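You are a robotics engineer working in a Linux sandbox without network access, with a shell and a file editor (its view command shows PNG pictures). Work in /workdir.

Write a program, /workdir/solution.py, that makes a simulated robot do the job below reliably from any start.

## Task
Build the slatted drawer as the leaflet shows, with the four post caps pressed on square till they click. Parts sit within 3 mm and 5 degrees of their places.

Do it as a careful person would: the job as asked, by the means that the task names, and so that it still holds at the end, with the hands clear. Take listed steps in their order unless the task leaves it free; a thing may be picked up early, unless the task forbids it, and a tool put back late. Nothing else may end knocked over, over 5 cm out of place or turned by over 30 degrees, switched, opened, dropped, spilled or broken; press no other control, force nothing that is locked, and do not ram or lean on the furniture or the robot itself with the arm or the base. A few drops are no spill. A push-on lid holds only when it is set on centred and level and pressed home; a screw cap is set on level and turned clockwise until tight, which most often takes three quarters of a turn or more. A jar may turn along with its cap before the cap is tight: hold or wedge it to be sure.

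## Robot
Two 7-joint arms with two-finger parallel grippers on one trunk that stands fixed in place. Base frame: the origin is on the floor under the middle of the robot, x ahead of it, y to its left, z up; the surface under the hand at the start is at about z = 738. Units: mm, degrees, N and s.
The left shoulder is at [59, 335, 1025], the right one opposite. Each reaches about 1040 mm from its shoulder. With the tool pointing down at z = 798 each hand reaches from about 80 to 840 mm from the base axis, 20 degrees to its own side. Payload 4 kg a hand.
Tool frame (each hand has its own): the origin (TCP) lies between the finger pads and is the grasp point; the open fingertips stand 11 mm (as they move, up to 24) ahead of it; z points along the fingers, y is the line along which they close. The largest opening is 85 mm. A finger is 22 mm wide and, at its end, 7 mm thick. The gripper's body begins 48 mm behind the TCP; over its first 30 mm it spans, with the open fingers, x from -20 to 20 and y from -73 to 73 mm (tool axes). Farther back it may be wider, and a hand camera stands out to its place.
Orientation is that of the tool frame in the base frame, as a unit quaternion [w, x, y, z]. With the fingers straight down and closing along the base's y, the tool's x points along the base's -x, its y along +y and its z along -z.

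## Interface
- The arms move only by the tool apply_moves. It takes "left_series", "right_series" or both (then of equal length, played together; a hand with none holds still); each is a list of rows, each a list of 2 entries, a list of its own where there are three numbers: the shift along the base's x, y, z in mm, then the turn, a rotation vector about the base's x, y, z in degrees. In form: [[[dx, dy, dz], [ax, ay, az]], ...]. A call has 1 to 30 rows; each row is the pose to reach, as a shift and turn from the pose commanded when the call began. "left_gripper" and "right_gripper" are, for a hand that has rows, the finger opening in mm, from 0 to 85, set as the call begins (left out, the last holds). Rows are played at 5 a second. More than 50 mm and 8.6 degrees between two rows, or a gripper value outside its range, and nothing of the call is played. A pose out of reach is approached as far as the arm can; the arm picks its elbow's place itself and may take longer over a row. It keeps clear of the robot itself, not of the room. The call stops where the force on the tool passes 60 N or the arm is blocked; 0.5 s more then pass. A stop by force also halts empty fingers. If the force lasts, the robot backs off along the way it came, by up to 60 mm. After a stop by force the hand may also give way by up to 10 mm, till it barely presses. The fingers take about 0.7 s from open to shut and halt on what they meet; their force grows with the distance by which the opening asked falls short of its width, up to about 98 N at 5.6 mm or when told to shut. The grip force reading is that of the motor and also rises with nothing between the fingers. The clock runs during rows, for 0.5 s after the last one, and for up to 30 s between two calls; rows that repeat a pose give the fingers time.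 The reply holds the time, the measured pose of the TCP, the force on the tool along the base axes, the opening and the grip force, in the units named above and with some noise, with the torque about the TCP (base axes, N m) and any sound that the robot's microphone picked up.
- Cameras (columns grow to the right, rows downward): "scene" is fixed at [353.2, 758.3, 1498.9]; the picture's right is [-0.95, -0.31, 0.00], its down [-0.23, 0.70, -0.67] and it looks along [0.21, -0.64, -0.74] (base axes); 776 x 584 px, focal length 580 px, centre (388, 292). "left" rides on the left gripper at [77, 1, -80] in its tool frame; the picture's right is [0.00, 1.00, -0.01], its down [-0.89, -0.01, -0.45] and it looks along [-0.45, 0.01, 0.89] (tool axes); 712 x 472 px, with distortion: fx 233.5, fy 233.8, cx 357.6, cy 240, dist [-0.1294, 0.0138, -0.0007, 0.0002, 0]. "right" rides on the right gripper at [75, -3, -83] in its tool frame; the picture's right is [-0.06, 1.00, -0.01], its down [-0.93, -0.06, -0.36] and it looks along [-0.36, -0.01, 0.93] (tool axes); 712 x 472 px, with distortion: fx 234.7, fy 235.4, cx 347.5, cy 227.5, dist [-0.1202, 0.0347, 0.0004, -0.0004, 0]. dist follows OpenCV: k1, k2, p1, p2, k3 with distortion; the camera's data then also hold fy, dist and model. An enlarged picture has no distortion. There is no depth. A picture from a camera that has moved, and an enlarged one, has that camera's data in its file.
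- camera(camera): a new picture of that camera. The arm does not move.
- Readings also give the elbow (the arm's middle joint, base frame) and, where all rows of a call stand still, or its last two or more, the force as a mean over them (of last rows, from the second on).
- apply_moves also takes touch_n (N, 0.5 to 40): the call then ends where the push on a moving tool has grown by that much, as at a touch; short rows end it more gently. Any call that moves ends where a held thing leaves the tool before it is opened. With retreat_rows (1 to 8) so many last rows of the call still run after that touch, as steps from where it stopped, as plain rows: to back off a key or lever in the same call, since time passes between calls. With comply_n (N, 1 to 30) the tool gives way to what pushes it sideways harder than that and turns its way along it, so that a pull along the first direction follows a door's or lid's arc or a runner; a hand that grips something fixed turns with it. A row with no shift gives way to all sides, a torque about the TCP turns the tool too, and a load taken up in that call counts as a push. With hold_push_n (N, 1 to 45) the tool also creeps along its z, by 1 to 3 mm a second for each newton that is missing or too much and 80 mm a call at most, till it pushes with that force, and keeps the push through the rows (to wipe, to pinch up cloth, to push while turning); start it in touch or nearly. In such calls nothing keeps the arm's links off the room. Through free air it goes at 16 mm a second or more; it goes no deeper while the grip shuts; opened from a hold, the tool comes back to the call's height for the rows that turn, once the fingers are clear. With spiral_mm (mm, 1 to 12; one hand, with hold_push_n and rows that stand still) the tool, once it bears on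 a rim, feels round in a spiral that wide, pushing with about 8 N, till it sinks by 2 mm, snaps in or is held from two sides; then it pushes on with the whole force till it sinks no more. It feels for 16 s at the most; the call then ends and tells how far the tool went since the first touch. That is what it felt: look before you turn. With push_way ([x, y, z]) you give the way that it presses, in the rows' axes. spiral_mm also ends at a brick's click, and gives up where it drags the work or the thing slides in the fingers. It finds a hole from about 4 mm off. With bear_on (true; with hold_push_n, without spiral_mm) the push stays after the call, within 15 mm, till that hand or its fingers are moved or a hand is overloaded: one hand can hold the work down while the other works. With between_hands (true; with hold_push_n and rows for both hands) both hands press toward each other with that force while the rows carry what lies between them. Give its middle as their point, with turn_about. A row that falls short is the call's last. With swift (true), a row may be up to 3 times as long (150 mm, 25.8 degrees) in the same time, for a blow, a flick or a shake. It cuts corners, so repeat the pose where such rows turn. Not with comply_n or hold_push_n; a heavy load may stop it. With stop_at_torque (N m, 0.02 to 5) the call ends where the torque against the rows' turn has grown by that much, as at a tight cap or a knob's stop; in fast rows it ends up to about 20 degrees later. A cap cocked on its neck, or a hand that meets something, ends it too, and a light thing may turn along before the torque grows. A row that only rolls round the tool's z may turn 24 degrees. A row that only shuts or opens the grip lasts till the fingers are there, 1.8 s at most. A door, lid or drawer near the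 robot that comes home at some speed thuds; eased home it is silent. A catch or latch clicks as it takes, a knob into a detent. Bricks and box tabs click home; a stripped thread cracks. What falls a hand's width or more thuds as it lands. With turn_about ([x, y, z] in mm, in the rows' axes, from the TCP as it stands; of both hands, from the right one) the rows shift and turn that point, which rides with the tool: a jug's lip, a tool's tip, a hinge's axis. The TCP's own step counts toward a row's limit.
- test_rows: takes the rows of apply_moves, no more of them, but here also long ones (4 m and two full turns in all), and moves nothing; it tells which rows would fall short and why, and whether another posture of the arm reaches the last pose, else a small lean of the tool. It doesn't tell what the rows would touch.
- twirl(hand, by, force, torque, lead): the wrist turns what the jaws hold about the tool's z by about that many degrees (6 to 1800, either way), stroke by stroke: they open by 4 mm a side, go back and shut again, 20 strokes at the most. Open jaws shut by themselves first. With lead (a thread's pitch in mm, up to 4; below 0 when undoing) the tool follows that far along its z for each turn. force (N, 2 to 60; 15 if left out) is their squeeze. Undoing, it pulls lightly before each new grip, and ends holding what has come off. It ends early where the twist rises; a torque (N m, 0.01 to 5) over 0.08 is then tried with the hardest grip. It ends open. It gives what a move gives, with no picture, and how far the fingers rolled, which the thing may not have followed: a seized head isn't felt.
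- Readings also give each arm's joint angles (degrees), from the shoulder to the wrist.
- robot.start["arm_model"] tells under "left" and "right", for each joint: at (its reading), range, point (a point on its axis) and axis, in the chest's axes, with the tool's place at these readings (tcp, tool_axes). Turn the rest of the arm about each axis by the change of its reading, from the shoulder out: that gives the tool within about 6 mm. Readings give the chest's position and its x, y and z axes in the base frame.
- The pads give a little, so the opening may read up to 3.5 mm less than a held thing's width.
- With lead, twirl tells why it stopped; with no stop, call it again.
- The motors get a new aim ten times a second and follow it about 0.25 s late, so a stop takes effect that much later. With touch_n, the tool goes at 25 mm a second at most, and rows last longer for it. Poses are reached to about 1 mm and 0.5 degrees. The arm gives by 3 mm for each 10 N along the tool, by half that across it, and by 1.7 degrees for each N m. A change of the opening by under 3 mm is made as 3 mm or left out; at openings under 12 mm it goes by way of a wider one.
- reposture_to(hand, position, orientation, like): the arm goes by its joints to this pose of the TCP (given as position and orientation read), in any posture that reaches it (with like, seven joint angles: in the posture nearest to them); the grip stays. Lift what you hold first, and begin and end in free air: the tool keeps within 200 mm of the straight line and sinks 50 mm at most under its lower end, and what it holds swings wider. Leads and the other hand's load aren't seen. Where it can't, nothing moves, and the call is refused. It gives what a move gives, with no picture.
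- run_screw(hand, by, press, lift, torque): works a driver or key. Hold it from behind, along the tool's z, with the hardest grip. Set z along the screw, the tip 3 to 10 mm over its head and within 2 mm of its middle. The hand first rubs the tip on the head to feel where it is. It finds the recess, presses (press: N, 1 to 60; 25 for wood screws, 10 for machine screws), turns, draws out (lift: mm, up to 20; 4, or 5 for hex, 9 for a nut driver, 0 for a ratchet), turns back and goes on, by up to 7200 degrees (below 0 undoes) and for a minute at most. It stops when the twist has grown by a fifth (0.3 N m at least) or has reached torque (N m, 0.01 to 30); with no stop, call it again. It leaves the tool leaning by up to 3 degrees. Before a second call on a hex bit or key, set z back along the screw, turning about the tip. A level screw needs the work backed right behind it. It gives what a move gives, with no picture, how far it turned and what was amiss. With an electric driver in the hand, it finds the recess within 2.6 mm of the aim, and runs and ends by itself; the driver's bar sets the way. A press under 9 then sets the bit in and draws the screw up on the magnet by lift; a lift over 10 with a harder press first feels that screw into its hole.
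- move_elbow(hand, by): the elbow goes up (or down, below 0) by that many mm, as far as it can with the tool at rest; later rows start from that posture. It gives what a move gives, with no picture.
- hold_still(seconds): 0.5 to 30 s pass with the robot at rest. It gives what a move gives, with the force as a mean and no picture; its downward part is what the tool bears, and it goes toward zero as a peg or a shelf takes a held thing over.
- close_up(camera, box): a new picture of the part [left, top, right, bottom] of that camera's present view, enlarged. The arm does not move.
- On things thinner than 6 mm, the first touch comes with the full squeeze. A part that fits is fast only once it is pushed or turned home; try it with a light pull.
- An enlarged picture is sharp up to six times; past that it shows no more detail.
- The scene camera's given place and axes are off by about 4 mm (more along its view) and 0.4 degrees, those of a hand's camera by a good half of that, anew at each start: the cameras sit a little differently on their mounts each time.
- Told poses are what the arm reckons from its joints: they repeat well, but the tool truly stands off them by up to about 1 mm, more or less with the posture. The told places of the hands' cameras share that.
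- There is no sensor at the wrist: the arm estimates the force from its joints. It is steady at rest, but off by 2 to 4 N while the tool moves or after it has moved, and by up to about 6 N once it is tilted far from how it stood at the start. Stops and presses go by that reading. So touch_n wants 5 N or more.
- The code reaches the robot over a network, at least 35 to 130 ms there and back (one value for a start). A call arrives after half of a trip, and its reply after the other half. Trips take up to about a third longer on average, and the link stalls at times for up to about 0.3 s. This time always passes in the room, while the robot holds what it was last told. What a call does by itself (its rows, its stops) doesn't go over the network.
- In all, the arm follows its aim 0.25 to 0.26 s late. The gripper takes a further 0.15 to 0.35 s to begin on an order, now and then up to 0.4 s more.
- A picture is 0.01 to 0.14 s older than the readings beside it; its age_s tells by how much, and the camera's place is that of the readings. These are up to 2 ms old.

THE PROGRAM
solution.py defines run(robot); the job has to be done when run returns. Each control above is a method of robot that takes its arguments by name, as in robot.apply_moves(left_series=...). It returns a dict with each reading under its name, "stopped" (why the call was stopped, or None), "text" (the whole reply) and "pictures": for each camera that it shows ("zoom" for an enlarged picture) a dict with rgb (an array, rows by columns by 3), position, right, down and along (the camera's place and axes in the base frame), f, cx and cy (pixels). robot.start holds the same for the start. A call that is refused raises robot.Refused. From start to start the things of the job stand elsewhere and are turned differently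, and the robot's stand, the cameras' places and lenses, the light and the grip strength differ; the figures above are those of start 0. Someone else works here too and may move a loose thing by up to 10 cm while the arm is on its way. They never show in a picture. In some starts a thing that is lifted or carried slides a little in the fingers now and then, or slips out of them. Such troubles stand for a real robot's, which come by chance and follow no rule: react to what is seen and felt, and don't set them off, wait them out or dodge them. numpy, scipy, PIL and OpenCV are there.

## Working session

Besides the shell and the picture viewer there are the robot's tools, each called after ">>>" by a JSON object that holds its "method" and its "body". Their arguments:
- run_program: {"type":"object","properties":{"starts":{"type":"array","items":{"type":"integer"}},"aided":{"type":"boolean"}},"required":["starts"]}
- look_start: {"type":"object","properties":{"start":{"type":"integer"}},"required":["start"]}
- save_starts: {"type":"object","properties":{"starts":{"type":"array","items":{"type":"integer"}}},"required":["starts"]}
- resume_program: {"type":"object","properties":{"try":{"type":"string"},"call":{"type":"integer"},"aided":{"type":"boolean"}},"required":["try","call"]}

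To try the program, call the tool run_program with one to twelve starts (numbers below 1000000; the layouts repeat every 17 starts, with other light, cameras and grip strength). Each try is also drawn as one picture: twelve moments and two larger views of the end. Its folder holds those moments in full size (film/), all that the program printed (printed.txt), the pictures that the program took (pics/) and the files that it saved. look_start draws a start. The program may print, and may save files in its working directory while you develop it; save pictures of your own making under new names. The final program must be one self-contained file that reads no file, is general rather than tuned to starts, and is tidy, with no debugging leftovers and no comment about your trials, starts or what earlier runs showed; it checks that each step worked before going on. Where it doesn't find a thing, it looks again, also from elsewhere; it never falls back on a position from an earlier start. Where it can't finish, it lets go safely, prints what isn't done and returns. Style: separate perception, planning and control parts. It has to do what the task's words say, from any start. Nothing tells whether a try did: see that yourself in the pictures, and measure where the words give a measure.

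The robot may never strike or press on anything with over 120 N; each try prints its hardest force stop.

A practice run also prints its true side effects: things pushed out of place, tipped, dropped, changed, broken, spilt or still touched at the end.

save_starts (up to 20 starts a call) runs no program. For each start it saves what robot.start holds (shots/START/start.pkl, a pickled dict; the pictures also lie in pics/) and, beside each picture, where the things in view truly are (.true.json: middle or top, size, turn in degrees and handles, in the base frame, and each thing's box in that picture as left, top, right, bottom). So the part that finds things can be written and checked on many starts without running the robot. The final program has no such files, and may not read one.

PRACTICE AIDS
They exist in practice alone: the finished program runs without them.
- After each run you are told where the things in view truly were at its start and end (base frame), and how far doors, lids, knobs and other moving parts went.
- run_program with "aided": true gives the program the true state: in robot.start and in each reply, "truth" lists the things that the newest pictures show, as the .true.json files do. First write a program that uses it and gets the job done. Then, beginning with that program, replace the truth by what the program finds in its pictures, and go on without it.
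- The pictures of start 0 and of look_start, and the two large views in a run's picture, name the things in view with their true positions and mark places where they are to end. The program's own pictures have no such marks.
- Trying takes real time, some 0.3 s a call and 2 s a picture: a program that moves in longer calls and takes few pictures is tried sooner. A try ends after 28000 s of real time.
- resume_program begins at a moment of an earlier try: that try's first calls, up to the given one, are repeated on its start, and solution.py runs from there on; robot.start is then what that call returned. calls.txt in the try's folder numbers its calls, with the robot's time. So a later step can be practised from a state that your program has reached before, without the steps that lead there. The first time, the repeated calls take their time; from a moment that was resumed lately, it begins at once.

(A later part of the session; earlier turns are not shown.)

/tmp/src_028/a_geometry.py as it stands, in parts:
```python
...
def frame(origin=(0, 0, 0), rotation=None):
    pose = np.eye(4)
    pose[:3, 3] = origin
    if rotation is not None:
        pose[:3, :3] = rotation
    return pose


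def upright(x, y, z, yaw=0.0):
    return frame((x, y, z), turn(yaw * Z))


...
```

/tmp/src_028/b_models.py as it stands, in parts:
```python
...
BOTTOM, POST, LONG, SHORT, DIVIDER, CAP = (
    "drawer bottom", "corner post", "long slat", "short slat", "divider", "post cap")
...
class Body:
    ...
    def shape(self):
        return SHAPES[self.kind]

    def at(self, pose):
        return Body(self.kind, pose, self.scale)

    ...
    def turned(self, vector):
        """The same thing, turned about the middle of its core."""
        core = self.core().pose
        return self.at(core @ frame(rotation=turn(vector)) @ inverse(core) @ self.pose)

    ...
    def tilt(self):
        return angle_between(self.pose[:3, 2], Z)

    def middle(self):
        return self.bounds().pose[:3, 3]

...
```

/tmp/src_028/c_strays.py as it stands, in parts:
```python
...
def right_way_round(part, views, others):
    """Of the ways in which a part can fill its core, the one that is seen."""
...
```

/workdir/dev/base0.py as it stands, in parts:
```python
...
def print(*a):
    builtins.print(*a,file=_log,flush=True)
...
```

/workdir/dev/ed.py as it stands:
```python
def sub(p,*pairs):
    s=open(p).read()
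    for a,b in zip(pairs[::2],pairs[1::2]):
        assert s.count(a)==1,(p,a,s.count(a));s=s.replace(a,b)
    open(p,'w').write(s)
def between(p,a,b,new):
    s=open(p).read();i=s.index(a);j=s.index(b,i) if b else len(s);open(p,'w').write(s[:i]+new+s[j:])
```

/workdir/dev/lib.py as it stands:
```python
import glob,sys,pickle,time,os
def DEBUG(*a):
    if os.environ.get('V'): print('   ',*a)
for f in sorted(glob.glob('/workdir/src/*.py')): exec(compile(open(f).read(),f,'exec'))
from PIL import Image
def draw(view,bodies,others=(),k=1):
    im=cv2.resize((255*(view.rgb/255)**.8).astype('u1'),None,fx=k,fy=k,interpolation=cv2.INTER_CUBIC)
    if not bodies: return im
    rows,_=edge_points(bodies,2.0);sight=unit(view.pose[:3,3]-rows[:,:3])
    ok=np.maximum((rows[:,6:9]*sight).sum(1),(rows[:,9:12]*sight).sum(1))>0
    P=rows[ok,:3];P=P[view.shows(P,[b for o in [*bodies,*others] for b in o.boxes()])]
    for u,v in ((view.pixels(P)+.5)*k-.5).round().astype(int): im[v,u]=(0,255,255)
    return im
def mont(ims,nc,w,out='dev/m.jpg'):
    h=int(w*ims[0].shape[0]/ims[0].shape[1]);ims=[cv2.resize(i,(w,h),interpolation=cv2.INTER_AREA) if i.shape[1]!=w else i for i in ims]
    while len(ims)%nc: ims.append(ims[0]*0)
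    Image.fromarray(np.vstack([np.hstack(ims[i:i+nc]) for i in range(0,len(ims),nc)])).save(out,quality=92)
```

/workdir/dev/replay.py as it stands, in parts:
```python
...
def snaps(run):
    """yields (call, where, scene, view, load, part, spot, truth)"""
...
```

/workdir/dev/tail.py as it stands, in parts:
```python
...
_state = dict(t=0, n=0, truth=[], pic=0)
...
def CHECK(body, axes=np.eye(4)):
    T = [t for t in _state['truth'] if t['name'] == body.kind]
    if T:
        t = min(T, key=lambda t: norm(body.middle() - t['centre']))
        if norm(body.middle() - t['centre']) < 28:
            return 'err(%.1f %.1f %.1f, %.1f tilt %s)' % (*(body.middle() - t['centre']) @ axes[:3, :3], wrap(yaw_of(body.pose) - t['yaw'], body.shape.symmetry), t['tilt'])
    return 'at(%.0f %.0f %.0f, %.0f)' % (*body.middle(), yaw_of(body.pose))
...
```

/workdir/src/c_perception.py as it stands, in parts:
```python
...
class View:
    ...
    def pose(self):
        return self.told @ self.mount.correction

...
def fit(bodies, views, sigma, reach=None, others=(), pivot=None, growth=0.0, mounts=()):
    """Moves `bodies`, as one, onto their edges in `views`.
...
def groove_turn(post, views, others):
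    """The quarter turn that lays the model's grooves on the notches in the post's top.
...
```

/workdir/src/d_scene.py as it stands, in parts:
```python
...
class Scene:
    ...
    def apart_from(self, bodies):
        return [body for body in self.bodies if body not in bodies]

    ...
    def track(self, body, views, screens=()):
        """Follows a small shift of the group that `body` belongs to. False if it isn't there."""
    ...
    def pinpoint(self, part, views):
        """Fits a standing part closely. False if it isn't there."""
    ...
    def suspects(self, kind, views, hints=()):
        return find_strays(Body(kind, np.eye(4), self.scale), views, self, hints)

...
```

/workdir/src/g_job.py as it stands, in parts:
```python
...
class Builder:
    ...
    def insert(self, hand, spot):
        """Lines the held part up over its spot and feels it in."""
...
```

```bash
cd /workdir && cat src/c_strays.py
```

```text
# ---- Finding a part that has fallen, however it lies ---------------------------------

WITNESSES = 4           # so many views have to agree
HOLE_CONTRAST = 0.085   # more than a plain face shows, and less than one with a hole


class EdgeMap:
    """The edges in a view that lie over the table, border on a material and are of no known body."""

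    def __init__(self, view, material, scene):
        self.view, eye = view, view.pose[:3, 3]
        grid = np.stack(np.meshgrid(*map(np.arange, view.size)), axis=-1)
        ground = view.at_height(grid[::4, ::4], scene.table)
        wanted = within(scene.outline, ground) > 15
        for leaflet in scene.loose(LEAFLET):
            wanted &= ~leaflet.bounds().hides(eye, ground)
        wanted = cv2.resize(np.float32(wanted), view.size.tolist()) * view.free(grid)
        self.like = np.float32(wanted * likeness(view.rgb, material))

        points = edge_points(scene.bodies, 1.5)[0][:, :3]
        points = points[view.shows(points, [box for body in scene.bodies for box in body.boxes()])]
        fresh = np.ones_like(self.like)
        fresh[tuple(np.rint(view.pixels(points)).astype(int).T[::-1])] = 0.1
        zoom = max(1.0, 1.1 * view.focal / (eye[2] - scene.table))
        brush = np.ones((int(5 * zoom) | 1,) * 2)
        weight = wanted * cv2.dilate(self.like, brush) * cv2.erode(fresh, brush)
        down, right = np.gradient(zoom * np.log(cv2.GaussianBlur(view.rgb, (0, 0), zoom - 0.7) + 20), axis=(0, 1))
        doubled = ((right + 1j * down) ** 2).sum(axis=2)    # at twice the angle, either polarity counts
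        edges = weight * doubled / (np.abs(doubled) + 0.05 ** 2)
        self.edges = sum(part * cv2.GaussianBlur((edges / part).real, (0, 0), 1.2 * zoom) for part in (1, 1j))

    def along(self, values, starts, ends):
        """The mean of `values` along lines between pixels."""
        pixels = np.linspace(starts, ends, 13)[1::2]
        columns, rows = np.moveaxis(np.clip(np.rint(pixels), 0, self.view.size - 1).astype(int), -1, 0)
        return values[rows, columns].mean(axis=0)

    def strength(self, starts, ends):
        """How well lines between pixels lie on edges."""
        way = (ends - starts) @ (1, 1j) + 1e-6
        return -(self.along(self.edges, starts, ends) * np.conj(way) / way).real

    def segments(self, count):
        """The clearest straight edges, as pairs of pixels."""
        found = [cv2.createLineSegmentDetector().detect(np.uint8(image))[0]
                 for image in (self.view.rgb[..., 0], 100 * self.like)]
        pairs = np.vstack([np.zeros((1, 1, 4)), *(some for some in found if some is not None)]).reshape(-1, 2, 2)
        merit = (self.strength(pairs[:, 0], pairs[:, 1]) - 0.15) * norm(pairs[:, 1] - pairs[:, 0])
        return [pairs[k] for k in np.argsort(-merit)[:count] if merit[k] > 2]


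def lines_in_space(maps, table, longest):
    """Straight edges over the table on which several views agree, the clearest first."""
    heights = table + np.array(list(itertools.product(range(0, 150, 3), repeat=2)))
    found, lines = [], []
    for source in maps:
        for pixels in source.segments(20):
            ends = source.view.at_height(pixels, heights)
            ends = ends[norm(ends[:, 1] - ends[:, 0]) < longest]
            if len(ends):
                strengths = [other.strength(*other.view.pixels(ends.swapaxes(0, 1))) for other in maps]
                scores = np.sort(strengths, axis=0)[-WITNESSES:].mean(axis=0)
                best = ends[np.argmax(scores)]
                found.append((scores.max() * norm(best[1] - best[0]) ** 0.5, best))
    for _, line in sorted(found, key=lambda pair: -pair[0]):
        if all(min(norm(line - old).max(), norm(line[::-1] - old).max()) > 8 for old in lines):
            lines.append(line)
    return lines


def poses_on_line(half, line):
    """Poses of a box that has one of its edges on `line`."""
    way, length = unit(line[1] - line[0]), norm(line[1] - line[0])
    sides = turn(np.outer(range(0, 360, 10), way)) @ unit(np.cross(way, Z) + 1e-6 * X)
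    poses = []
    for axis, sign in itertools.product(np.flatnonzero(half > max(10, length / 2 - 15)), (1, -1)):
        slack = int(max(0, half[axis] - length / 2) / 4) + 1
        for side, slide in itertools.product(sides, range(-slack, slack + 1)):
            rotation = np.roll([sign * way, side, np.cross(sign * way, side)], axis, axis=0).T
            poses.append(frame(line.mean(axis=0) + (4 * slide - sign * half[axis]) * way + rotation @ half, rotation))
    return np.array(poses).reshape(-1, 4, 4)


def outline_scores(half, poses, maps):
    """How well the outline of a box at each of `poses` lies on edges and encloses its material."""
    corners = (CORNER_SIGNS * half) @ poses[:, :3, :3].swapaxes(1, 2) + poses[:, None, :3, 3]
    first, second = np.nonzero(np.triu(CORNER_SIGNS @ CORNER_SIGNS.T == 1))
    faces = (CORNER_SIGNS[first] + CORNER_SIGNS[second]) / 2
    scores = []
    for edge_map in maps:
        eye = np.einsum("nij,ni->nj", poses[:, :3, :3], edge_map.view.pose[:3, 3] - poses[:, :3, 3])
        pixels = edge_map.view.pixels(corners)
        starts, ends = pixels[:, first], pixels[:, second]
        weight = ((faces * eye[:, None] > half).sum(axis=2) == 1) * norm(ends - starts) ** 0.5 + 1e-9
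        filled = edge_map.along(edge_map.like, pixels[:, :4], pixels[:, :3:-1]).mean(axis=1)
        scores.append(filled * np.average(edge_map.strength(starts, ends), axis=1, weights=weight))
    return np.sort(scores, axis=0)[-WITNESSES:].mean(axis=0)


def fit_stray(part, views, others, doubt=(3, 3, 3, 6, 6, 6), reach=None):
    """Fits a part that may lie in any way. Returns it as it is seen, and the support for that."""
    result = fit([part], views, doubt, reach, others, frame(part.middle()))
    return part.at(result.motion @ part.pose), result.support


def laid_level(part, views, others, table):
    """The part lying level on what is under it, unless the pictures speak against that."""
    part, support = fit_stray(part, views, others)
    level = part.levelled()
    tops = [other.top() for other in others if other.bounds().distance(level.middle()) < level.top() - level.foot()]
    floor = min([table, *tops], key=lambda height: abs(height - level.foot()))
    level.pose = raised(level.pose, floor - level.foot())
    level, level_support = fit_stray(level, views, others, (3, 3, 0, 0, 0, 3))
    DEBUG("  level", np.round([support, level_support], 2))
    return (level, level_support) if level_support > support - 0.04 else (part, support)


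def right_way_round(part, views, others):
    """Of the ways in which a part can fill its core, the one that is seen."""
    ways = [part, part.turned(180 * X)]
    if part.kind == POST:
        feet = [fit_stray(replace(way, kind=POST_FOOT), views, [way, *others], (0.5, 0.5, 0.5, 0, 0, 0)) for way in ways]
        DEBUG("  tenon", np.round([support for _, support in feet], 2))
        ways = [ways[int(feet[1][1] > feet[0][1])].turned(yaw * Z) for yaw in (0, 90, 180, 270)]
    if part.kind == DIVIDER:
        ways = [way.at(way.pose @ frame(shift * part.scale * Z)) for way in ways for shift in (0, TAB, -TAB)]
    if part.kind in (POST, DIVIDER):
        return max((fit_stray(way, views, others) for way in ways), key=lambda pair: pair[1])[0]
    part = min(ways, key=Body.tilt)
    return part.turned(180 * X) if part.kind == CAP and hole_on_top(part, views) else part


def hole_on_top(cap, views):
    """Whether the face that is taken for a cap's top has the hole, rather than its underside."""
    x, y = np.mgrid[-11:11.5:0.5, -11:11.5:0.5]
    detail = []
    for level, facing in ((CAP_HEIGHT, 1), (0, -1)):
        face, contrasts = carry(cap.pose, cap.scale * np.dstack([x, y, np.full_like(x, level)])), []
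        for view in views:
            if facing * unit(view.pose[:3, 3] - cap.middle()) @ cap.pose[:3, 2] > 0.38 and view.shows(face, []).all():
                shade = np.log(view.colours(view.pixels(face)).mean(axis=2) + 5)
                fine = cv2.GaussianBlur(shade, (0, 0), 1.5) - cv2.GaussianBlur(shade, (0, 0), 4)
                contrasts.append(fine[10:-10, 10:-10].std())
        detail.append(np.median(contrasts) if contrasts else HOLE_CONTRAST)
    DEBUG("  hole", np.round(detail, 3))
    return detail[0] > detail[1]


def find_strays(model, views, scene, hints):
    """What looks like `model`, lying anyhow on the table or on the known things; the likeliest first."""
    maps = [EdgeMap(view, model.shape.material, scene) for view in views]
    core, guesses = model.core(), [(1.0, hint.core().pose) for hint in hints]
    inner = np.array(list(itertools.product((-0.7, 0, 0.7), repeat=3))) * (core.half - 4)
    for line in lines_in_space(maps, scene.table, 2 * core.half.max() + 20)[:80]:
        poses = poses_on_line(core.half, line)
        points = inner @ poses[:, :3, :3].swapaxes(1, 2) + poses[:, None, :3, 3]
        free = points[..., 2] > scene.table
        for body in scene.bodies:
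            if body.bounds().distance(line).min() < 2 * norm(core.half):
                free &= body.core().distance(points) > -1
        poses = poses[free.all(axis=1)]
        if len(poses):
            scores = outline_scores(core.half, poses, maps)
            guesses.append((scores.max(), poses[np.argmax(scores)]))
    tried, merits = [], {}
    for _, pose in sorted(guesses, key=lambda guess: -guess[0]):
        if len(tried) < 16 and sum(norm(pose[:3, 3] - place) < 60 for place in tried) < 6:
            tried.append(pose[:3, 3])
            part, support = fit_stray(model.at(pose @ inverse(core.pose)), views, scene.bodies)
            merits[part] = support ** 3 * outline_scores(core.half, part.core().pose[None], maps)[0]
    strays = []
    for part in sorted(merits, key=merits.get, reverse=True):
        if (merits[part] > 0.04 and not any(body.coincides(part) for body in scene.bodies)
                and all(norm(part.middle() - other.middle()) > 60 for other in strays)):
            DEBUG("  stray", model.kind, round(merits[part], 2), round(part.tilt()), CHECK(part))
            strays.append(part)
    return strays
```

```bash
cd /workdir && grep -E '^ *[0-9]+ ' runs/030_start295/log.txt | awk '$1>=138 && $1<=182' | cut -c1-190 | head -40; cat dev/replay.py; cat dev/t31.py
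```

```text
140  260.6   stray corner post 0.43 90 err(-0.3 -0.0 -0.1, -179.9 tilt 90)
140  260.6   tenon [0.91 0.26]
140  260.6   level [0.91 0.9 ]
140  260.6   admit corner post 0.9 90 err(-0.3 0.0 0.3, -179.9 tilt 90)
140  260.6   pick up corner post left 2.6 legs 1 width 25 lean 0 61
145  279.8   close in corner post 0.96 [0.3 0.0 1.3 | 0.1 -1.3 0.1] err(-0.3 -0.2 -0.3, -179.9 tilt 90) err(-0.3 -0.2 1.3, -180.0 tilt 90) 
148  285.5   gripped 24.8 24.9 43.7 [0.3, -1.1, 1.3]
149  287.0 HANDOVER corner post left [603.  12. 991.] 90
155  301.9   close in corner post 0.79 [0.6 2.8 -0.0 | 1.7 -0.9 1.2] err(-0.6 -2.1 0.2, -104.1 tilt 46) err(-0.6 -0.7 0.2, -105.6 tilt 46) 
158  308.3   gripped 25.2 24.9 44.2 [-2.7, 0.2, -0.5]
160  311.4 TRANSFER corner post right tilt 0 cost 0.4 seat [116.  71.   0.]
163  320.6   load corner post 0.68 [0.0 -0.1 0.1 | 0.0 0.1 -0.0] [0.2 0.4 0.2]  err(0.2 0.4 0.6, -90.2 tilt 1)
163  320.6   track drawer bottom 0.86 0.8 [0.3 -0.2 -0.2 | -0.0 -0.0 -0.0] [0.2 0.2 0.3] 
165  325.0   sunk corner post (0, 0) [1.5, 2.3, 3.2] to -0.2 [0.2 0. ] [-0.5, -0.9, 0.3]
168  328.0   track drawer bottom 0.75 0.7 [-0.2 0.3 0.0 | -0.2 0.0 -0.1] [0.1 0.2 0.3] 
168  328.0   confirm corner post 0.71 0.63 1.1 0.3 err(-1.2 0.0 -0.1, -90.3 tilt 0) 
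168  328.0 TRANSFER corner post right tilt 0 cost 0.8 seat [116. -71.   0.]
170  330.4   track post holder 1.0 0.99 [0.5 -0.5 1.4 | 0.2 0.0 0.1] [0.1 0.1 0.2] 
170  330.4   pinpoint corner post 0.98 0.98 [0.2 -0.1 -0.0 | -0.0 0.0 -0.3] [0.1 0.2] err(0.9 -0.9 1.3, 0.3 tilt 0) 
173  336.1   gripped 25.2 24.9 43.5 [0.0, -1.4, -0.3]
176  342.1   load corner post 0.97 [-0.2 -0.0 1.4 | 0.2 -0.1 0.0] [0.2 0.3 0.2]  err(0.7 0.7 0.1, 0.4 tilt 1)
176  342.1   track drawer bottom 0.81 0.8 [0.1 0.1 -0.9 | 0.1 0.0 0.4] [0.1 0.2 0.3] 
178  345.8   sunk corner post (0, 0) [1.5, 2.3, 3.2] to 12.1 [ 0.7 -0.7] [0.4, -2.4, -0.8]
179  347.9   sunk corner post (0, 0) [1.5, 2.3, 3.2] to 1.1 [ 0.1 -0.4] [1.3, -0.9, 0.7]
182  350.8   track drawer bottom 0.86 0.8 [-0.8 0.1 -0.7 | 0.2 0.0 -0.1] [0.1 0.1 0.3] 
182  350.8   confirm corner post 0.94 0.77 0.6 0.1 err(-1.2 0.3 -1.0, -0.0 tilt 0) 
182  350.8 TRANSFER short slat left tilt 0 cost 14.4 stopover [116.   0.   0.]
# usage: replay.py RUN [call numbers to draw,...]  -> re-runs src against the taped replies
exec(open('/workdir/dev/lib.py').read())
_t=open('/workdir/dev/tail.py').read();exec(_t[:_t.index('_run = run')])
def load_tape(run):
    T=[];f=open(f'/workdir/runs/{run}/tape.pkl','rb')
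    while True:
        try: T.append(pickle.load(f))
        except EOFError: return T
def decode(r):
    r=dict(r);r['pictures']={k:dict(p,rgb=cv2.imdecode(p['rgb'],1)) for k,p in r['pictures'].items()};return r
class End(BaseException): pass
class Fake:
    class Refused(Exception): pass
    def __init__(s,run): s.T=load_tape(run);s.start=decode(s.T[0][2]);s.i=0;_state['n']=0;s.stop=len(s.T)-1
    def __getattr__(s,name):
        def call(**kw):
            s.i+=1
            if s.i>s.stop: raise End('tape ended')
            n,k,r=s.T[s.i]
            if n!=name: raise End(f'diverged at {s.i}: {n} vs {name}')
            if isinstance(r,str): raise s.Refused(r)
            note(n,k,r);return decode(r)
        return call
IMS=[];WANT=set()
def SHOW(views,bodies,motion,screens=()):
    if _state['n'] in WANT:
        for v in views[:2]:
            K=float(os.environ.get('K',1));bb=[b.at(motion@b.pose) for b in bodies];im=draw(v,bb,screens,K)
            if K>1:
                u,w=np.int32(np.array(eval(os.environ.get('C','(356,200)')))*K);im=im[max(w-237,0):,max(u-356,0):]
            c=np.zeros((475,712,3),'u1');im=im[:475,:712];c[:im.shape[0],:im.shape[1]]=im;cv2.putText(c,'%d %s'%(_state['n'],bodies[0].kind),(5,20),0,.7,(255,0,0),2);IMS.append(c)
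    return ''
_log=sys.stdout if os.environ.get('V') or sys.argv[0].endswith('replay.py') else open(os.devnull,'w')
if sys.argv[0].endswith('replay.py'):
    R=Fake(sys.argv[1]);WANT=set(eval(sys.argv[2]+',')) if len(sys.argv)>2 else set()
    if WANT: R.stop=max(WANT)
    B=Builder(R)
    try: B.build()
    except (End,Trouble) as e: print('END',e)
    if IMS: mont(IMS,min(len(IMS),3 if len(IMS)!=4 else 2),600 if len(IMS)>4 else 712)
def mkview(r,c,tool,gap,g=None):
    v=View(decode(r)['pictures']['zoom'],Mount(c) if g is None else Mount(c,g),[b.placed(tool) for b in finger_boxes(gap)]);v.tool=tool;return v
def snaps(run):
    """yields (call, where, scene, view, load, part, spot, truth)"""
    from types import SimpleNamespace as NS
    for i,(n,k,r) in enumerate(load_tape(run)):
        if n!='close_up' or isinstance(r,str) or not r.get('snap') or k['camera']=='scene': continue
        s=r['snap'];S=Scene();S.table,S.scale,S.outline=s['table'],s['scale'],s['outline'];S.bodies=[Body(*b[:3]) for b in s['bodies']]
        sp=lambda t:t and Spot(t[0],None if t[1] is None else S.bodies[t[1]],t[2],t[3])
        for b,t in zip(S.bodies,s['bodies']):
            b.spot=sp(t[3])
            if t[4]: S.built[b.spot]=b
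            if b.kind==BOTTOM: S.bottom=b
        c,l,tool,gap=s['hands'][k['camera']];_state['truth']=r.get('truth') or [];_state['n']=i
        yield NS(i=i,where=s['where'],S=S,side=k['camera'],tool=tool,mk=lambda r=r,c=c,tool=tool,gap=gap,g=s.get('gains',{}).get(k['camera']):mkview(r,c,tool,gap,g),gap=gap,load=l and Body(*l,S.scale),part=None if s['part'] is None else S.bodies[s['part']],spot=sp(s['spot']),truth=r.get('truth'),raw=s)
exec(open('/workdir/dev/replay.py').read())
ims=[]
for run,calls in (('029_start283',(352,354)),('029_start281',(375,377))):
    ss=[s for s in snaps(run) if s.i in calls]
    views=[s.mk() for s in ss]; s=ss[-1]; part=s.part
    seen,sup=fit_stray(part,views,s.S.apart_from([part]),(3,3,3,2,2,2),(8,8,8,0,0,0))
    seen2,sup2=fit_stray(part,views,s.S.apart_from([part]),(3,3,3,2,2,2))
    print(sup,sup2,seen.middle()-part.middle(),seen2.middle()-part.middle())
    for v in views:
        im=draw(v,[seen],(),1); c=np.zeros((475,712,3),'u1');im=im[:475,:712];c[:im.shape[0],:im.shape[1]]=im; ims.append(c)
mont(ims,2,712)
```

```bash
cd /workdir && cat > dev/t43.py <<'E'
exec(open('/workdir/dev/replay.py').read())
ims=[]
run='030_start295'
last=None;grp=[]
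for s in snaps(run):
    if s.i in (168,):
        v=s.mk(); print(s.i,s.where,groove_turn(s.part,[v],s.S.apart_from([s.part])))
        for y in (0,90,180,270):
            p=s.part.at(s.part.pose@upright(0,0,0,y)); r=fit([p],[v],(0.7,0.7,1,.4,.4,.4),None,s.S.apart_from([s.part])); print(y,round(r.support,2),round(r.firmness,2))
        ims.append(draw(v,[s.part],(),1)); ims.append(draw(v,[],(),1))
    if 'survey' in s.where and 343<s.i<390: grp.append(s)
views=[s.mk() for s in grp];S=grp[-1].S
print(len(views))
for p in S.bodies:
    if p.kind==POST: print(p.pose[:3,3].round(),groove_turn(p,views,S.apart_from([p])))
H=max(i.shape[0] for i in ims);W=max(i.shape[1] for i in ims)
mont([np.pad(i,((0,H-i.shape[0]),(0,W-i.shape[1]),(0,0))) for i in ims],2,600)
E
OMP_NUM_THREADS=1 python3 dev/t43.py
```

```text
168 ['put', 'transfer', 'unload', 'retrieve', '<genexpr>', 'attempt', 'build'] (np.int64(90), np.float64(0.27361869246156156))
0 0.7 0.63
90 0.97 0.89
180 0.88 0.84
270 0.64 0.58
16
[704. -28. 767.] (np.int64(0), np.float64(0.6160834329090148))
[ 680. -162.  766.] (np.int64(0), np.float64(0.5653426136729347))
[ 461. -122.  765.] (np.int64(90), np.float64(0.5374251677851223))
[486.  12. 766.] (np.int64(0), np.float64(0.6718760075486987))
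```

View /workdir/dev/m.jpg

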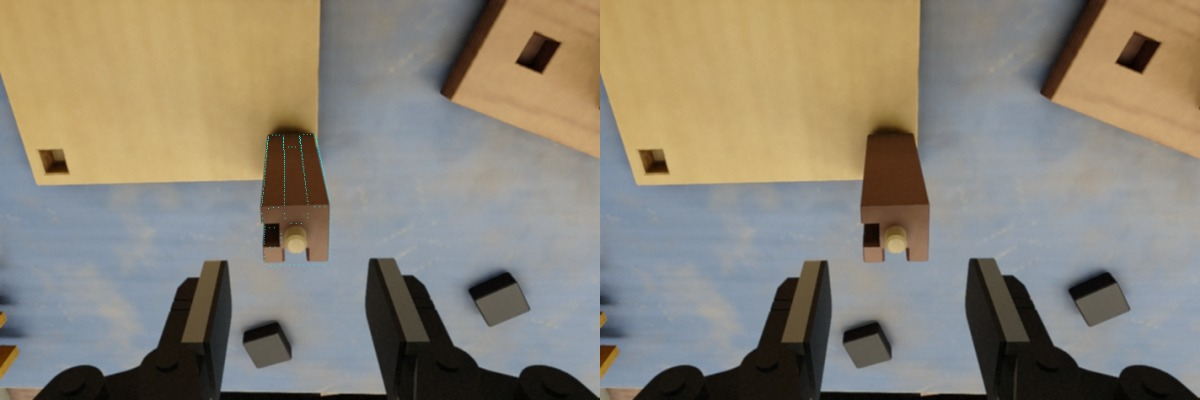

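```bash
cd /workdir && cat > dev/t44.py <<'E'
exec(open('/workdir/dev/replay.py').read())
import glob
runs=sorted(os.path.basename(p) for p in glob.glob('/workdir/runs/02[789]_start*')+glob.glob('/workdir/runs/030_start*'))[int(sys.argv[1])::2]
out=[]
for run in runs:
  for s in snaps(run):
    if s.where[0] in('put','seize') and s.part is not None and s.part.kind==POST:
        v=s.mk(); 
        if not s.S.track(s.part,[v]): continue
        if s.where[0]=='seize' and not s.S.pinpoint(s.part,[v]): continue
        o=s.S.apart_from([s.part]);y,m=groove_turn(s.part,[v],o)
        sup=[fit([s.part.at(s.part.pose@upright(0,0,0,k))],[v],(0.7,0.7,1,.4,.4,.4),None,o).support for k in (0,90,180,270)]
        out.append((run,s.i,s.where[0],y,m,sup))
        if y or m<.22: print(run,s.i,s.where[0],y,round(m,2),np.round(sup,2),CHECK(s.part),flush=True)
pickle.dump(out,open('/tmp/g%s.pkl'%sys.argv[1],'wb'));print(len(out))
E
export OMP_NUM_THREADS=1; (timeout 550 python3 dev/t44.py 0 > /tmp/g0.txt 2>&1 & timeout 550 python3 dev/t44.py 1 > /tmp/g1.txt 2>&1; wait); cat /tmp/g0.txt /tmp/g1.txt | cut -c1-130 | head -70
```

```text
027_start238 97 put 0 0.0 [0.97 0.89 0.83 0.93] err(-1.3 0.9 -1.1, -0.3 tilt 0)
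027_start238 110 put 90 0.0 [0.98 0.93 0.84 0.92] err(-2.7 -0.2 -1.5, -0.7 tilt 0)
030_start290 138 put 270 0.9 [0.91 0.88 0.94 0.96] err(-0.5 0.1 -0.9, 89.9 tilt 0)
030_start290 330 put 270 0.38 [0.95 0.94 0.97 0.98] err(1.2 0.7 -0.8, 89.9 tilt 0)
030_start294 86 seize 0 0.22 [0.95 0.86 0.63 0.69] err(0.7 0.7 -0.5, 0.3 tilt 0)
149
027_start231 61 seize 0 0.06 [0.99 0.89 0.71 0.81] err(0.5 -0.1 0.2, -0.5 tilt 0)
028_start258 69 put 270 0.2 [0.9  0.81 0.79 0.89] err(0.3 0.0 0.7, -0.6 tilt 0)
030_start292 228 put 270 0.81 [0.89 0.63 0.69 0.98] err(0.1 0.4 -1.1, 90.6 tilt 0)
030_start295 168 put 90 0.21 [0.71 0.97 0.88 0.64] err(-1.2 0.0 -0.1, -90.3 tilt 0)
147
```

```bash
cd /workdir && sed -n 1,380p src/c_perception.py
```

```text
# ======================================================================================
# Perception
# ======================================================================================

TABLE_AREA = ((170, -780), (1010, 840))
WORK_CENTRE = (560, 50)
TABLE_TINT = (-0.1, 0, 0.1)     # logarithms of its red, green and blue, less that of green
MAP_CELL = 2.0


def ramp(value, zero, one):
    return np.clip((value - zero) / (one - zero), 0, 1)


def likeness(rgb, material):
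    """How much colours look like a material, from 0 to 1, whatever the exposure."""
    log = np.log(rgb + 5)
    red, yellow = log[..., 0] - log[..., 1], log[..., 1] - log[..., 2]
    if material == "wood":
        return ramp(yellow, 0.15, 0.3) * ramp(red, -0.15, 0) * ramp(yellow - red, -0.12, 0.05)
    if material == "red":
        return ramp(red, 0.06, 0.22) * ramp(red + yellow, 0.15, 0.35) * ramp(1.5 * red - yellow, -0.7, -0.05)
    if material == "pale":
        return ramp(red + yellow, 0.1, 0.3)
    if material == "brown":
        return ramp(red + yellow, 0.25, 0.5)
    if material == "green":
        return ramp(red, -0.1, -0.3) * ramp(yellow, 0.02, 0.15)
    if material == "drab":
        return ramp(red, 0.42, 0.28) * ramp(yellow, 0.5, 0.33)
    if material == "black":
        return ramp(red + yellow, -0.2, -0.05) * likeness(rgb, "drab")
    if material == "table":
        return ramp(red + yellow, 0.04, -0.06) * ramp(yellow, 0.05, -0.01)
    return ramp(red + yellow, -0.15, -0.02) * ramp(red + yellow, 0.6, 0.4)


def camera_pose(picture):
    axes = np.column_stack([picture[name] for name in ("right", "down", "along")])
    return frame(picture["position"], Rotation.from_matrix(axes).as_matrix())


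@dataclass(eq=False)
class Mount:
    """How a hand's camera really sits, relative to the place that is told, and its colour balance."""
    correction: np.ndarray = field(default_factory=lambda: np.eye(4))
    gains: np.ndarray = field(default_factory=lambda: np.ones(3, np.float32))


class View:
    """An undistorted picture from a hand's camera; `blinds` are the robot's parts in its way."""

    def __init__(self, picture, mount, blinds):
        self.rgb = cv2.GaussianBlur(np.asarray(picture["rgb"], np.float32), (0, 0), 0.6) * mount.gains
        self.told = camera_pose(picture)
        self.focal = picture["f"]
        self.centre = np.array([picture["cx"], picture["cy"]]) - 0.5
        self.size = np.array(self.rgb.shape[1::-1])
        self.mount, self.blinds = mount, blinds
        self._free = None

    @property
    def pose(self):
        return self.told @ self.mount.correction

    def pixels(self, points, pose=None):
        local = carry(inverse(self.pose if pose is None else pose), points)
        depth = np.maximum(local[..., 2:], 1e-3)
        return np.clip(self.centre + self.focal * local[..., :2] / depth, -9e3, 9e3)

    def at_height(self, pixels, heights):
        """Where the sight lines through `pixels` come down to `heights`."""
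        pose, flat = self.pose, (pixels - self.centre) / self.focal
        rays = flat @ pose[:3, :2].T + pose[:3, 2]
        return pose[:3, 3] + rays * ((heights - pose[2, 3]) / np.minimum(rays[..., 2], -0.01))[..., None]

    def colours(self, pixels):
        return cv2.remap(self.rgb, pixels.astype(np.float32), None, cv2.INTER_LINEAR,
                         borderMode=cv2.BORDER_REPLICATE)

    def shows(self, points, screens, pose=None):
        """Which points are in the picture and hidden neither by the robot nor by `screens`."""
        pose = self.pose if pose is None else pose
        pixels = self.pixels(points, pose)
        seen = np.all((pixels > 4) & (pixels < self.size - 5), axis=-1)
        for box in self.blinds:
            seen[seen] = ~box.hides(pose[:3, 3], points[seen], 1.0)
        for box in screens:
            seen[seen] = ~box.hides(pose[:3, 3], points[seen], -0.3)
        return seen

    def free(self, pixels):
        """1 where pixels show the room, fading to 0 at the fingers and the picture's border."""
        if self._free is None:
            grid = np.stack(np.meshgrid(*(np.arange(0, n, 8) for n in self.size)), axis=-1)
            rays = np.dstack([(grid - self.centre) / self.focal, np.ones(grid.shape[:2])])
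            seen = self.shows(carry(self.pose, 400 * rays), []).astype(np.float32)
            self._free = cv2.erode(seen, np.ones((3, 3)))
        return cv2.remap(self._free, (pixels / 8).astype(np.float32), None, cv2.INTER_LINEAR)


# ---- Fitting models to the edges in pictures -----------------------------------------

def edge_points(bodies, spacing):
    """Points along the bodies' edges: place, direction, face normals, radius, length, material."""
    rows, materials = [], []
    for body in bodies:
        rotation = body.pose[:3, :3]
        for edge in body.shape.edges:
            length = norm(edge.end - edge.start) - 3
            count = int(np.ceil(length / spacing))
            way = unit(edge.end - edge.start)
            places = edge.start + np.outer(1.5 + (np.arange(count) + 0.5) * length / count, way)
            rest = [*rotation @ way, *rotation @ edge.normals[0], *rotation @ edge.normals[1],
                    edge.radius, length / count]
            rows.append(np.hstack([carry(body.pose, places * body.scale), np.tile(rest, (count, 1))]))
            materials += [body.shape.material] * count
    return np.vstack(rows), np.array(materials)


def edge_profiles(view, pose, samples, screens, taps):
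    """Scans a picture across the visible model edges, at the offsets `taps`.

    Returns, for each sample: its place, the direction of the scan, the length of edge that it
    stands for, the size of a pixel there, and the edge strength at each tap.
    """
    rows, materials = samples
    eye = pose[:3, 3]
    sight = unit(eye - rows[:, :3])
    facing = np.stack([(rows[:, 6:9] * sight).sum(1), (rows[:, 9:12] * sight).sum(1)])
    keep = (facing.max(0) > 0.03) & (norm(np.cross(rows[:, 3:6], sight)) > 0.12)
    keep[keep] = view.shows(rows[keep, :3], screens, pose)
    if keep.sum() < 4:
        return None
    rows, materials, sight = rows[keep], materials[keep], sight[keep]
    crease = facing.min(0)[keep] > 0.03
    along, corner, radius = rows[:, 3:6], rows[:, 6:9] + rows[:, 9:12], rows[:, 12:13]
    across = np.cross(along, sight)
    length = rows[:, 13] * norm(across) * np.where(crease & (radius[:, 0] > 0), 0.35, 1)
    across = unit(across) * np.where((across * corner).sum(1) < 0, -1, 1)[:, None]
    places = rows[:, :3] + radius * (np.where(crease[:, None], unit(corner), across) - corner)

    pixel = 1 / norm(view.pixels(places + across, pose) - view.pixels(places, pose))
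    scan = places[:, None] + taps[:, None] * across[:, None]
    stride = along[:, None] * np.clip(2 * pixel, 0.5, 1.2)[:, None, None]
    rgb = sum(view.colours(view.pixels(scan + k * stride, pose)) for k in (-1, 0, 1)) / 3
    step = taps[1] - taps[0]
    blur = max(np.median(pixel), 0.22) / step
    rgb = cv2.GaussianBlur(rgb, (0, 1), 0.7 * blur)
    level = cv2.GaussianBlur(rgb.mean(axis=2), (0, 1), 8 * blur) + 20
    contrast = norm(np.gradient(rgb, axis=1)) * 2 * blur / level
    inside = np.roll(rgb, int(np.ceil(2 * blur)), axis=1)
    for material in set(materials):
        own = materials == material
        like = cv2.GaussianBlur(likeness(inside[own], material), (0, 1), 2 * blur)
        contrast[own] *= ramp(like, -0.08, 0.45)
    return places, across, length, pixel, contrast / (contrast + 0.2)


@dataclass
class Scan:
    """Edge strengths across model edges, and how the unknowns shift those edges."""
    slopes: np.ndarray
    length: np.ndarray
    pixel: np.ndarray
    strength: np.ndarray
    taps: np.ndarray

    def best_on_grid(self, reach):
        """The shift and turn, within `reach`, that lays most of the model on edges."""
        lever = np.percentile(np.abs(self.slopes[:, :6]), 95, axis=0)
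        stride = max(1.0, np.median(self.pixel))
        ticks = [np.linspace(-r, r, 2 * min(int(np.ceil(r * arm / stride)), 10) + 1)
                 for r, arm in zip(reach, lever)]
        grid = np.stack(np.meshgrid(*ticks), axis=-1).reshape(-1, 6)
        step = self.taps[1] - self.taps[0]
        some = np.unique(np.linspace(0, len(self.length) - 1, 500).astype(int))
        wide = cv2.dilate(self.strength[some], np.ones((1, int(stride / step) | 1)))
        wide = cv2.GaussianBlur(wide, (0, 1), 0.3 * stride / step)
        score = sum(length * strength.take(np.rint((grid @ slopes - self.taps[0]) / step).astype(int), mode="clip")
                    for length, strength, slopes in zip(self.length[some], wide, self.slopes[some, :6]))
        return grid[np.argmax(score * (1 - 0.02 * norm(grid / np.maximum(reach, 1e-6))))]

    def nearest_edges(self, expected, width):
        """Offset and strength of the likeliest edge near each sample's expected offset."""
        s, row = self.strength, np.arange(len(self.length))
        peaks = s[:, 1:-1] * ((s[:, 1:-1] >= s[:, :-2]) & (s[:, 1:-1] > s[:, 2:]))
        near = np.exp(-0.5 * ((self.taps[1:-1] - expected[:, None]) / width[:, None]) ** 2)
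        k = np.argmax(peaks * near, axis=1) + 1
        bend = np.minimum(s[row, k - 1] - 2 * s[row, k] + s[row, k + 1], -1e-6)
        fine = np.clip(0.5 * (s[row, k - 1] - s[row, k + 1]) / bend, -0.5, 0.5)
        return self.taps[k] + fine * (self.taps[1] - self.taps[0]), peaks[row, k - 1]

    def solve(self, so_far, prior):
        """Robust least squares. Returns the unknowns' change and spread, and the edges' support."""
        change, tolerance = np.zeros(len(prior)), np.maximum(0.55, self.pixel)
        scaled = self.slopes * prior
        for widen in (2.5, 2.0, 1.5, 1.0, 1.0):
            expected = self.slopes @ change
            offset, strength = self.nearest_edges(expected, widen * tolerance)
            miss = np.abs(offset - expected) / (widen * tolerance)
            weight = (ramp(strength, 0.1, 0.6) * np.clip(1 - (miss / 2) ** 2, 0, 1) ** 2
                      * self.length / 25 / (0.35 * tolerance) ** 2)
            spread = np.linalg.inv((scaled.T * weight) @ scaled + np.eye(len(prior)))
            change = prior * (spread @ ((scaled.T * weight) @ offset - so_far / prior))
        found = ramp(strength, 0.1, 0.3) * ramp(miss, 1.6, 0.8)
        supports = [np.average(found, weights=self.length * share + 1e-9)
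                    for share in (1, self.slopes[:, 0] ** 2, self.slopes[:, 1] ** 2)]
        return change, prior * np.sqrt(np.diag(spread)), supports


@dataclass
class Fit:
    """`motion` takes the bodies to where they are seen.

    `support` is the share of their edges that was found, `firmness` the same share among the
    edges that pin down the less certain of x and y.
    """
    motion: np.ndarray
    growth: float = 1.0
    support: float = 0.0
    firmness: float = 0.0
    spread: np.ndarray = field(default_factory=lambda: np.full(6, np.inf))
    corrections: dict = field(default_factory=dict)

    @property
    def sound(self):
        return self.support > 0.5 and self.firmness > 0.35

    @property
    def merit(self):
        return self.support - 0.15 * self.spread[:2].max()


def twist(values):
    return frame(values[:3], turn(values[3:6]))


def twist_slopes(pose, places, across):
    """How far edges shift for each mm along and each degree about the axes of `pose`."""
    rotation = pose[:3, :3]
    return np.hstack([across @ rotation,
                      np.radians(np.cross(places - pose[:3, 3], across) @ rotation)])


def fit(bodies, views, sigma, reach=None, others=(), pivot=None, growth=0.0, mounts=()):
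    """Moves `bodies`, as one, onto their edges in `views`.

    `sigma` is the doubt in their pose and `reach` the range that is searched, both as shifts
    and turns in the frame `pivot`. `others` may hide them. With `growth`, their size is fitted
    too, and so are the corrections of the cameras in `mounts`.
    """
    pivot = bodies[0].pose if pivot is None else pivot
    wobble = 0.4 if len(views) > 1 else 0.0
    prior = np.maximum(1e-6, [*sigma, growth, *([2.5] * 3 + [0.3] * 3) * len(mounts),
                              *[wobble] * (3 * len(views))])
    unknowns = np.zeros(len(prior))
    of_mount = {mount: slice(7 + 6 * i, 13 + 6 * i) for i, mount in enumerate(mounts)}
    first = 7 + 6 * len(mounts)
    of_view = [slice(first + 3 * i, first + 3 * i + 3) for i in range(len(views))]
    spacing = np.clip(max(norm(body.bounds().half) for body in bodies) / 25, 1.5, 6)
    near = [box for other in others if norm(other.middle() - bodies[0].middle()) < 330
            for box in other.boxes()]

    def scan(span):
        motion = pivot @ twist(unknowns) @ inverse(pivot)
        moved = [Body(b.kind, motion @ b.pose, b.scale * (1 + unknowns[6])) for b in bodies]
        samples = edge_points(moved, spacing)
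        screens = [box for body in moved for box in body.boxes()] + near
        step = np.clip(0.6 * min(norm(view.pose[:3, 3] - moved[0].middle()) / view.focal
                                 for view in views), max(0.15, span / 70), 0.7)
        taps, parts = np.arange(-span, span, step), []
        for view, own in zip(views, of_view):
            mount = of_mount.get(view.mount)
            pose = shifted(view.pose @ twist(unknowns[mount]) if mount else view.pose, unknowns[own])
            profiles = edge_profiles(view, pose, samples, screens, taps)
            if profiles:
                places, across = profiles[:2]
                slopes = np.zeros((len(places), len(prior)))
                slopes[:, :6] = twist_slopes(shifted(pivot, pivot[:3, :3] @ unknowns[:3]), places, across)
                slopes[:, 6] = ((places - moved[0].pose[:3, 3]) * across).sum(1)
                slopes[:, own] = -across
                if mount:
                    slopes[:, mount] = -twist_slopes(pose, places, across)
                parts.append((slopes, *profiles[2:]))
        return Scan(*map(np.concatenate, zip(*parts)), taps) if parts else None

    if reach is not None:
        lever = max(norm(body.bounds().corners() - pivot[:3, 3]).max() for body in bodies)
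        coarse = scan(4 + norm(reach[:3]) + lever * np.radians(norm(reach[3:])))
        if coarse:
            unknowns[:6] = coarse.best_on_grid(np.array(reach, float))
    for _ in range(4):
        fine = scan(7.0)
        if fine is None:
            return Fit(np.eye(4))
        change, spread, supports = fine.solve(unknowns, prior)
        unknowns += change
        if np.abs(fine.slopes @ change).max() < 0.7:
            break
    return Fit(pivot @ twist(unknowns) @ inverse(pivot), 1 + unknowns[6],
               supports[0], min(supports), spread[:6],
               {mount: mount.correction @ twist(unknowns[own]) for mount, own in of_mount.items()})


def fit_resting(bodies, views, others, shift=6.0, yaw=4.0, height=0.7, **options):
    """Fits bodies that can only have slid and turned on what they stand on."""
    pivot = upright(*bodies[0].middle(), yaw_of(bodies[0].pose))
    return fit(bodies, views, (shift, shift, height, 0.1, 0.1, yaw),
               (shift, shift, height if height > 2 else 0, 0, 0, yaw), others, pivot, **options)


def colour_ends(board, view):
    """At how many of a board's two ends its colour is seen to stop; fractions where unclear."""
    core, eye, count = board.core(), view.pose[:3, 3], 0.0
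    for side in (1, -1):
        points = carry(core.pose, np.array([(side * (core.half[0] + past), 0, height * core.half[2])
                                            for past in (-9, -6, -3, 3, 6, 9) for height in (-0.9, 0, 0.9)]))
        seen = view.shows(points, [])
        inside = np.any([box.hides(eye, 3 * points - 2 * eye) for box in board.boxes()], axis=0)
        like = likeness(view.colours(view.pixels(points)[None])[0], board.shape.material)
        if (seen & inside).any() and (seen & ~inside).any():
            count += max(like[seen & inside].mean() - like[seen & ~inside].mean(), 0)
    return count


def fit_lengthwise(board, views, sigma, reach, others=()):
    """Fits a board from several starts along its length, as one side of an ear can pass for the other."""
    options = []
    for along in range(-18, 19, 6):
        start = frame(along * board.pose[:3, 0])
        result = fit([board.at(start @ board.pose)], views, sigma, reach, others)
        result.motion = result.motion @ start
        ends = max(colour_ends(board.at(result.motion @ board.pose), view) for view in views)
        options.append((result.support + result.firmness + ends - 0.15 * bool(along), result))
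    DEBUG("  lengthwise", *["%.2f=%.2f/%.2f@%.1f" % (m, r.support, r.firmness, (inverse(board.pose) @ r.motion @ board.pose)[0, 3]) for m, r in options])
    return max(options, key=lambda option: option[0])[1]


def shift_in_fingers(part, pads, view):
    """How a held part lies otherwise than was thought, as far as the hand's own camera can tell.

    Returns that motion, and a rough measure of how far a board has also sunk between the `pads`:
    infinite if the board has swung, or isn't seen clearly.
    """
    if part.kind not in BOARDS:
        result = fit([part], [view], (0.25, 0.3, 8, 0.2, 0.2, 0.2), (0, 0, 15, 0, 0, 0), (), pads)
        DEBUG("  load", part.kind, round(result.support, 2), TWIST(inverse(pads) @ result.motion @ pads), np.round(result.spread[::2], 1), SHOW([view], [part], result.motion), CHECK(part.at(result.motion @ part.pose), pads))
        return result.motion if result.support > 0.4 else np.eye(4), 0.0
    result = fit([part], [view], (1, 0.5, 6, 0.5, 4, 0.5), (0, 0, 12, 0, 0, 0), (), pads)
    local = inverse(pads) @ result.motion @ pads
    shift, swing = local[:3, 3], turn_vector(local[:3, :3])
    DEBUG("  load", part.kind, round(result.support, 2), TWIST(local))
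    if result.support < 0.7:
        return np.eye(4), np.inf
    kept = frame(shift * Y, turn(swing * (X + Z) / 2))
    return pads @ kept @ inverse(pads), shift[2] if abs(swing[1]) < 3.5 else np.inf


def slide_in_fingers(board, pivot, views):
    """The motion by which a held board has slid, and swung about the y axis of `pivot`."""
    guesses = []
    for swing in range(-40, 41, 8):
        start = pivot @ frame(rotation=turn(swing * Y)) @ inverse(pivot)
        result = fit([board.at(start @ board.pose)], views, (2, 2, 8, 1, 6, 1), (4, 0, 18, 0, 4, 0), (), pivot)
        guesses.append((result.support, result.motion @ start))
    start = max(guesses, key=lambda guess: guess[0])[1]
    result = fit_lengthwise(board.at(start @ board.pose), views, (7, 1, 2, 0.5, 2, 0.5), (7, 0, 0, 0, 0, 0))
    local = inverse(pivot) @ result.motion @ start @ pivot
    DEBUG("  side view", np.round([guess[0] for guess in guesses], 2), round(result.support, 2), TWIST(local))
    if result.support < 0.5:
        return np.eye(4)
    shift, swing = local[:3, 3], turn_vector(local[:3, :3])[1]
    # Smaller shifts and swings, and those that the pads don't allow, are the two arms' disagreement.
    kept = frame(shift * (X + Z), turn(swing * Y)) if abs(swing) > 1.2 or abs(shift[0]) > 3 else frame(shift * Z)
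    return pivot @ kept @ inverse(pivot)
```

```bash
cd /workdir && python3 - <<'E'
import sys; sys.path.insert(0,'dev')
from ed import sub
sub('src/c_perception.py','''    `support` is the share of their edges that was found, `firmness` the same share among the
    edges that pin down the less certain of x and y.
''','''    Of their edges a length `extent` is in view. `support` is the share of that which was found,
    `firmness` the same share among the edges that pin down the less certain of x and y.
''','''    growth: float = 1.0
    support: float = 0.0
''','''    growth: float = 1.0
    extent: float = 0.0
    support: float = 0.0
''','''1 + unknowns[6],
               supports[0],''','''1 + unknowns[6],
               fine.length.sum(), supports[0],''')
E
grep -l "admit corner post" runs/0[23]*/log.txt | wc -l; grep -H "admit corner post" runs/0[23]*/log.txt | cut -c6-140; cat dev/lib.py | head -20
cat > dev/t45.py <<'E'
exec(open('/workdir/dev/replay.py').read())
import glob,re
ims=[]
for f in sorted(glob.glob('/workdir/runs/0[23]*/log.txt')):
  run=f.split('/')[3]
  calls=[int(l.split()[0]) for l in open(f) if 'admit corner post' in l and 'err(' in l]
  if not calls: continue
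  try: ss=[s for s in snaps(run) if 'seek' in s.where]
  except Exception as e: print(run,e); continue
  for c in calls:
    g=[s for s in ss if c-11<s.i<=c][-4:]
    if not g: continue
    views=[s.mk() for s in g];S=g[-1].S;_state['truth']=g[-1].truth
    su=S.suspects(POST,views)
    if not su: print(run,c,'none');continue
    p=right_way_round(su[0],views,S.bodies)
    rs=[fit([w],views,(3,3,3,6,6,6),None,S.bodies,frame(w.middle())) for w in [p.turned(k*Z) for k in (0,90,180,270)]]
    print(run,c,round(p.tilt()),np.round([r.support for r in rs],2),np.round([r.extent*(r.support-.5) for r in rs]),np.round([r.extent*(r.support-.35) for r in rs]),CHECK(p),flush=True)
E
OMP_NUM_THREADS=1 timeout 570 python3 dev/t45.py
```

```text
9
022_start6/log.txt: 41  403.9   admit corner post 0.9 0 err(0.4 0.5 -0.5, 0.5 tilt 0)
029_start276/log.txt:137  265.4   admit corner post 0.86 90 err(-0.4 -0.7 0.4, -90.0 tilt 90)
029_start282/log.txt:179  329.5   admit corner post 0.93 90 err(0.1 0.5 0.1, -90.2 tilt 90)
029_start284/log.txt:125  243.3   admit corner post 0.93 90 err(-0.5 -0.1 -0.2, -0.0 tilt 90)
029_start285/log.txt:241  434.4   admit corner post 0.91 90 err(-1.0 1.0 0.1, 89.4 tilt 90)
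030_start281/log.txt:126  240.8   admit corner post 0.98 90 err(-0.5 0.4 0.1, -0.0 tilt 90)
030_start290/log.txt:110  208.5   admit corner post 0.93 90 err(-0.8 -0.2 0.2, 89.9 tilt 90)
030_start290/log.txt:234  438.9   admit corner post 0.99 90 err(-0.4 -0.0 0.2, -89.7 tilt 90)
030_start290/log.txt:301  573.7   admit corner post 0.93 90 err(0.1 -0.6 -1.2, 90.1 tilt 90)
030_start292/log.txt:151  297.7   admit corner post 0.92 90 err(0.8 -0.7 0.1, -0.1 tilt 90)
030_start292/log.txt:200  404.8   admit corner post 0.92 90 err(0.8 -0.1 0.1, -90.0 tilt 90)
030_start295/log.txt:140  260.6   admit corner post 0.9 90 err(-0.3 0.0 0.3, -179.9 tilt 90)
import glob,sys,pickle,time,os
def DEBUG(*a):
    if os.environ.get('V'): print('   ',*a)
for f in sorted(glob.glob('/workdir/src/*.py')): exec(compile(open(f).read(),f,'exec'))
from PIL import Image
def draw(view,bodies,others=(),k=1):
    im=cv2.resize((255*(view.rgb/255)**.8).astype('u1'),None,fx=k,fy=k,interpolation=cv2.INTER_CUBIC)
    if not bodies: return im
    rows,_=edge_points(bodies,2.0);sight=unit(view.pose[:3,3]-rows[:,:3])
    ok=np.maximum((rows[:,6:9]*sight).sum(1),(rows[:,9:12]*sight).sum(1))>0
    P=rows[ok,:3];P=P[view.shows(P,[b for o in [*bodies,*others] for b in o.boxes()])]
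    for u,v in ((view.pixels(P)+.5)*k-.5).round().astype(int): im[v,u]=(0,255,255)
    return im
def mont(ims,nc,w,out='dev/m.jpg'):
    h=int(w*ims[0].shape[0]/ims[0].shape[1]);ims=[cv2.resize(i,(w,h),interpolation=cv2.INTER_AREA) if i.shape[1]!=w else i for i in ims]
    while len(ims)%nc: ims.append(ims[0]*0)
    Image.fromarray(np.vstack([np.hstack(ims[i:i+nc]) for i in range(0,len(ims),nc)])).save(out,quality=92)
022_start6 41 0 [0.9  0.83 0.76 0.84] [335. 284. 200. 252.] [459. 412. 315. 362.] err(0.5 0.6 -1.8, 0.8 tilt 0)
029_start276 137 90 [0.87 0.63 0.64 0.84] [359. 180. 209. 391.] [506. 389. 441. 561.] err(-0.5 -0.8 0.6, -19.1 tilt 90)
029_start282 179 90 [0.94 0.89 0.88 0.92] [673. 436. 499. 738.] [905. 604. 697. 999.] err(0.1 0.5 -0.2, 161.8 tilt 90)
029_start284 125 90 [0.93 0.81 0.73 0.88] [598. 499. 272. 373.] [807. 740. 450. 519.] err(-0.6 -0.0 0.3, 0.0 tilt 90)
029_start285 241 90 [0.91 0.88 0.85 0.9 ] [667. 444. 396. 622.] [908. 621. 566. 855.] err(-1.1 1.0 0.7, -157.1 tilt 90)
030_start281 126 90 [0.99 0.81 0.6  0.72] [525. 370. 155. 338.] [687. 549. 398. 572.] err(-0.5 0.4 0.5, 0.1 tilt 90)
030_start290 110 90 [0.93 0.9  0.82 0.87] [724. 501. 400. 619.] [974. 687. 586. 870.] err(-1.2 -0.5 0.2, 177.5 tilt 90)
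030_start290 234 90 [0.99 0.97 0.8  0.86] [702. 476. 366. 593.] [919. 627. 551. 842.] err(-0.5 0.0 0.4, -158.4 tilt 90)
030_start290 301 90 [0.94 0.66 0.61 0.84] [434. 228. 175. 381.] [583. 445. 414. 551.] err(-0.1 -0.7 0.3, 57.1 tilt 90)
030_start292 151 90 [0.92 0.91 0.87 0.88] [597. 628. 406. 367.] [809. 858. 573. 512.] err(0.8 -0.8 0.3, -0.1 tilt 90)
030_start292 200 90 [0.93 0.89 0.87 0.91] [698. 471. 383. 609.] [943. 652. 539. 830.] err(0.7 -0.1 0.3, -173.9 tilt 90)
030_start295 140 90 [0.91 0.88 0.62 0.63] [458. 472. 206. 193.] [625. 656. 454. 425.] err(-0.3 0.0 -0.1, -179.9 tilt 90)
```

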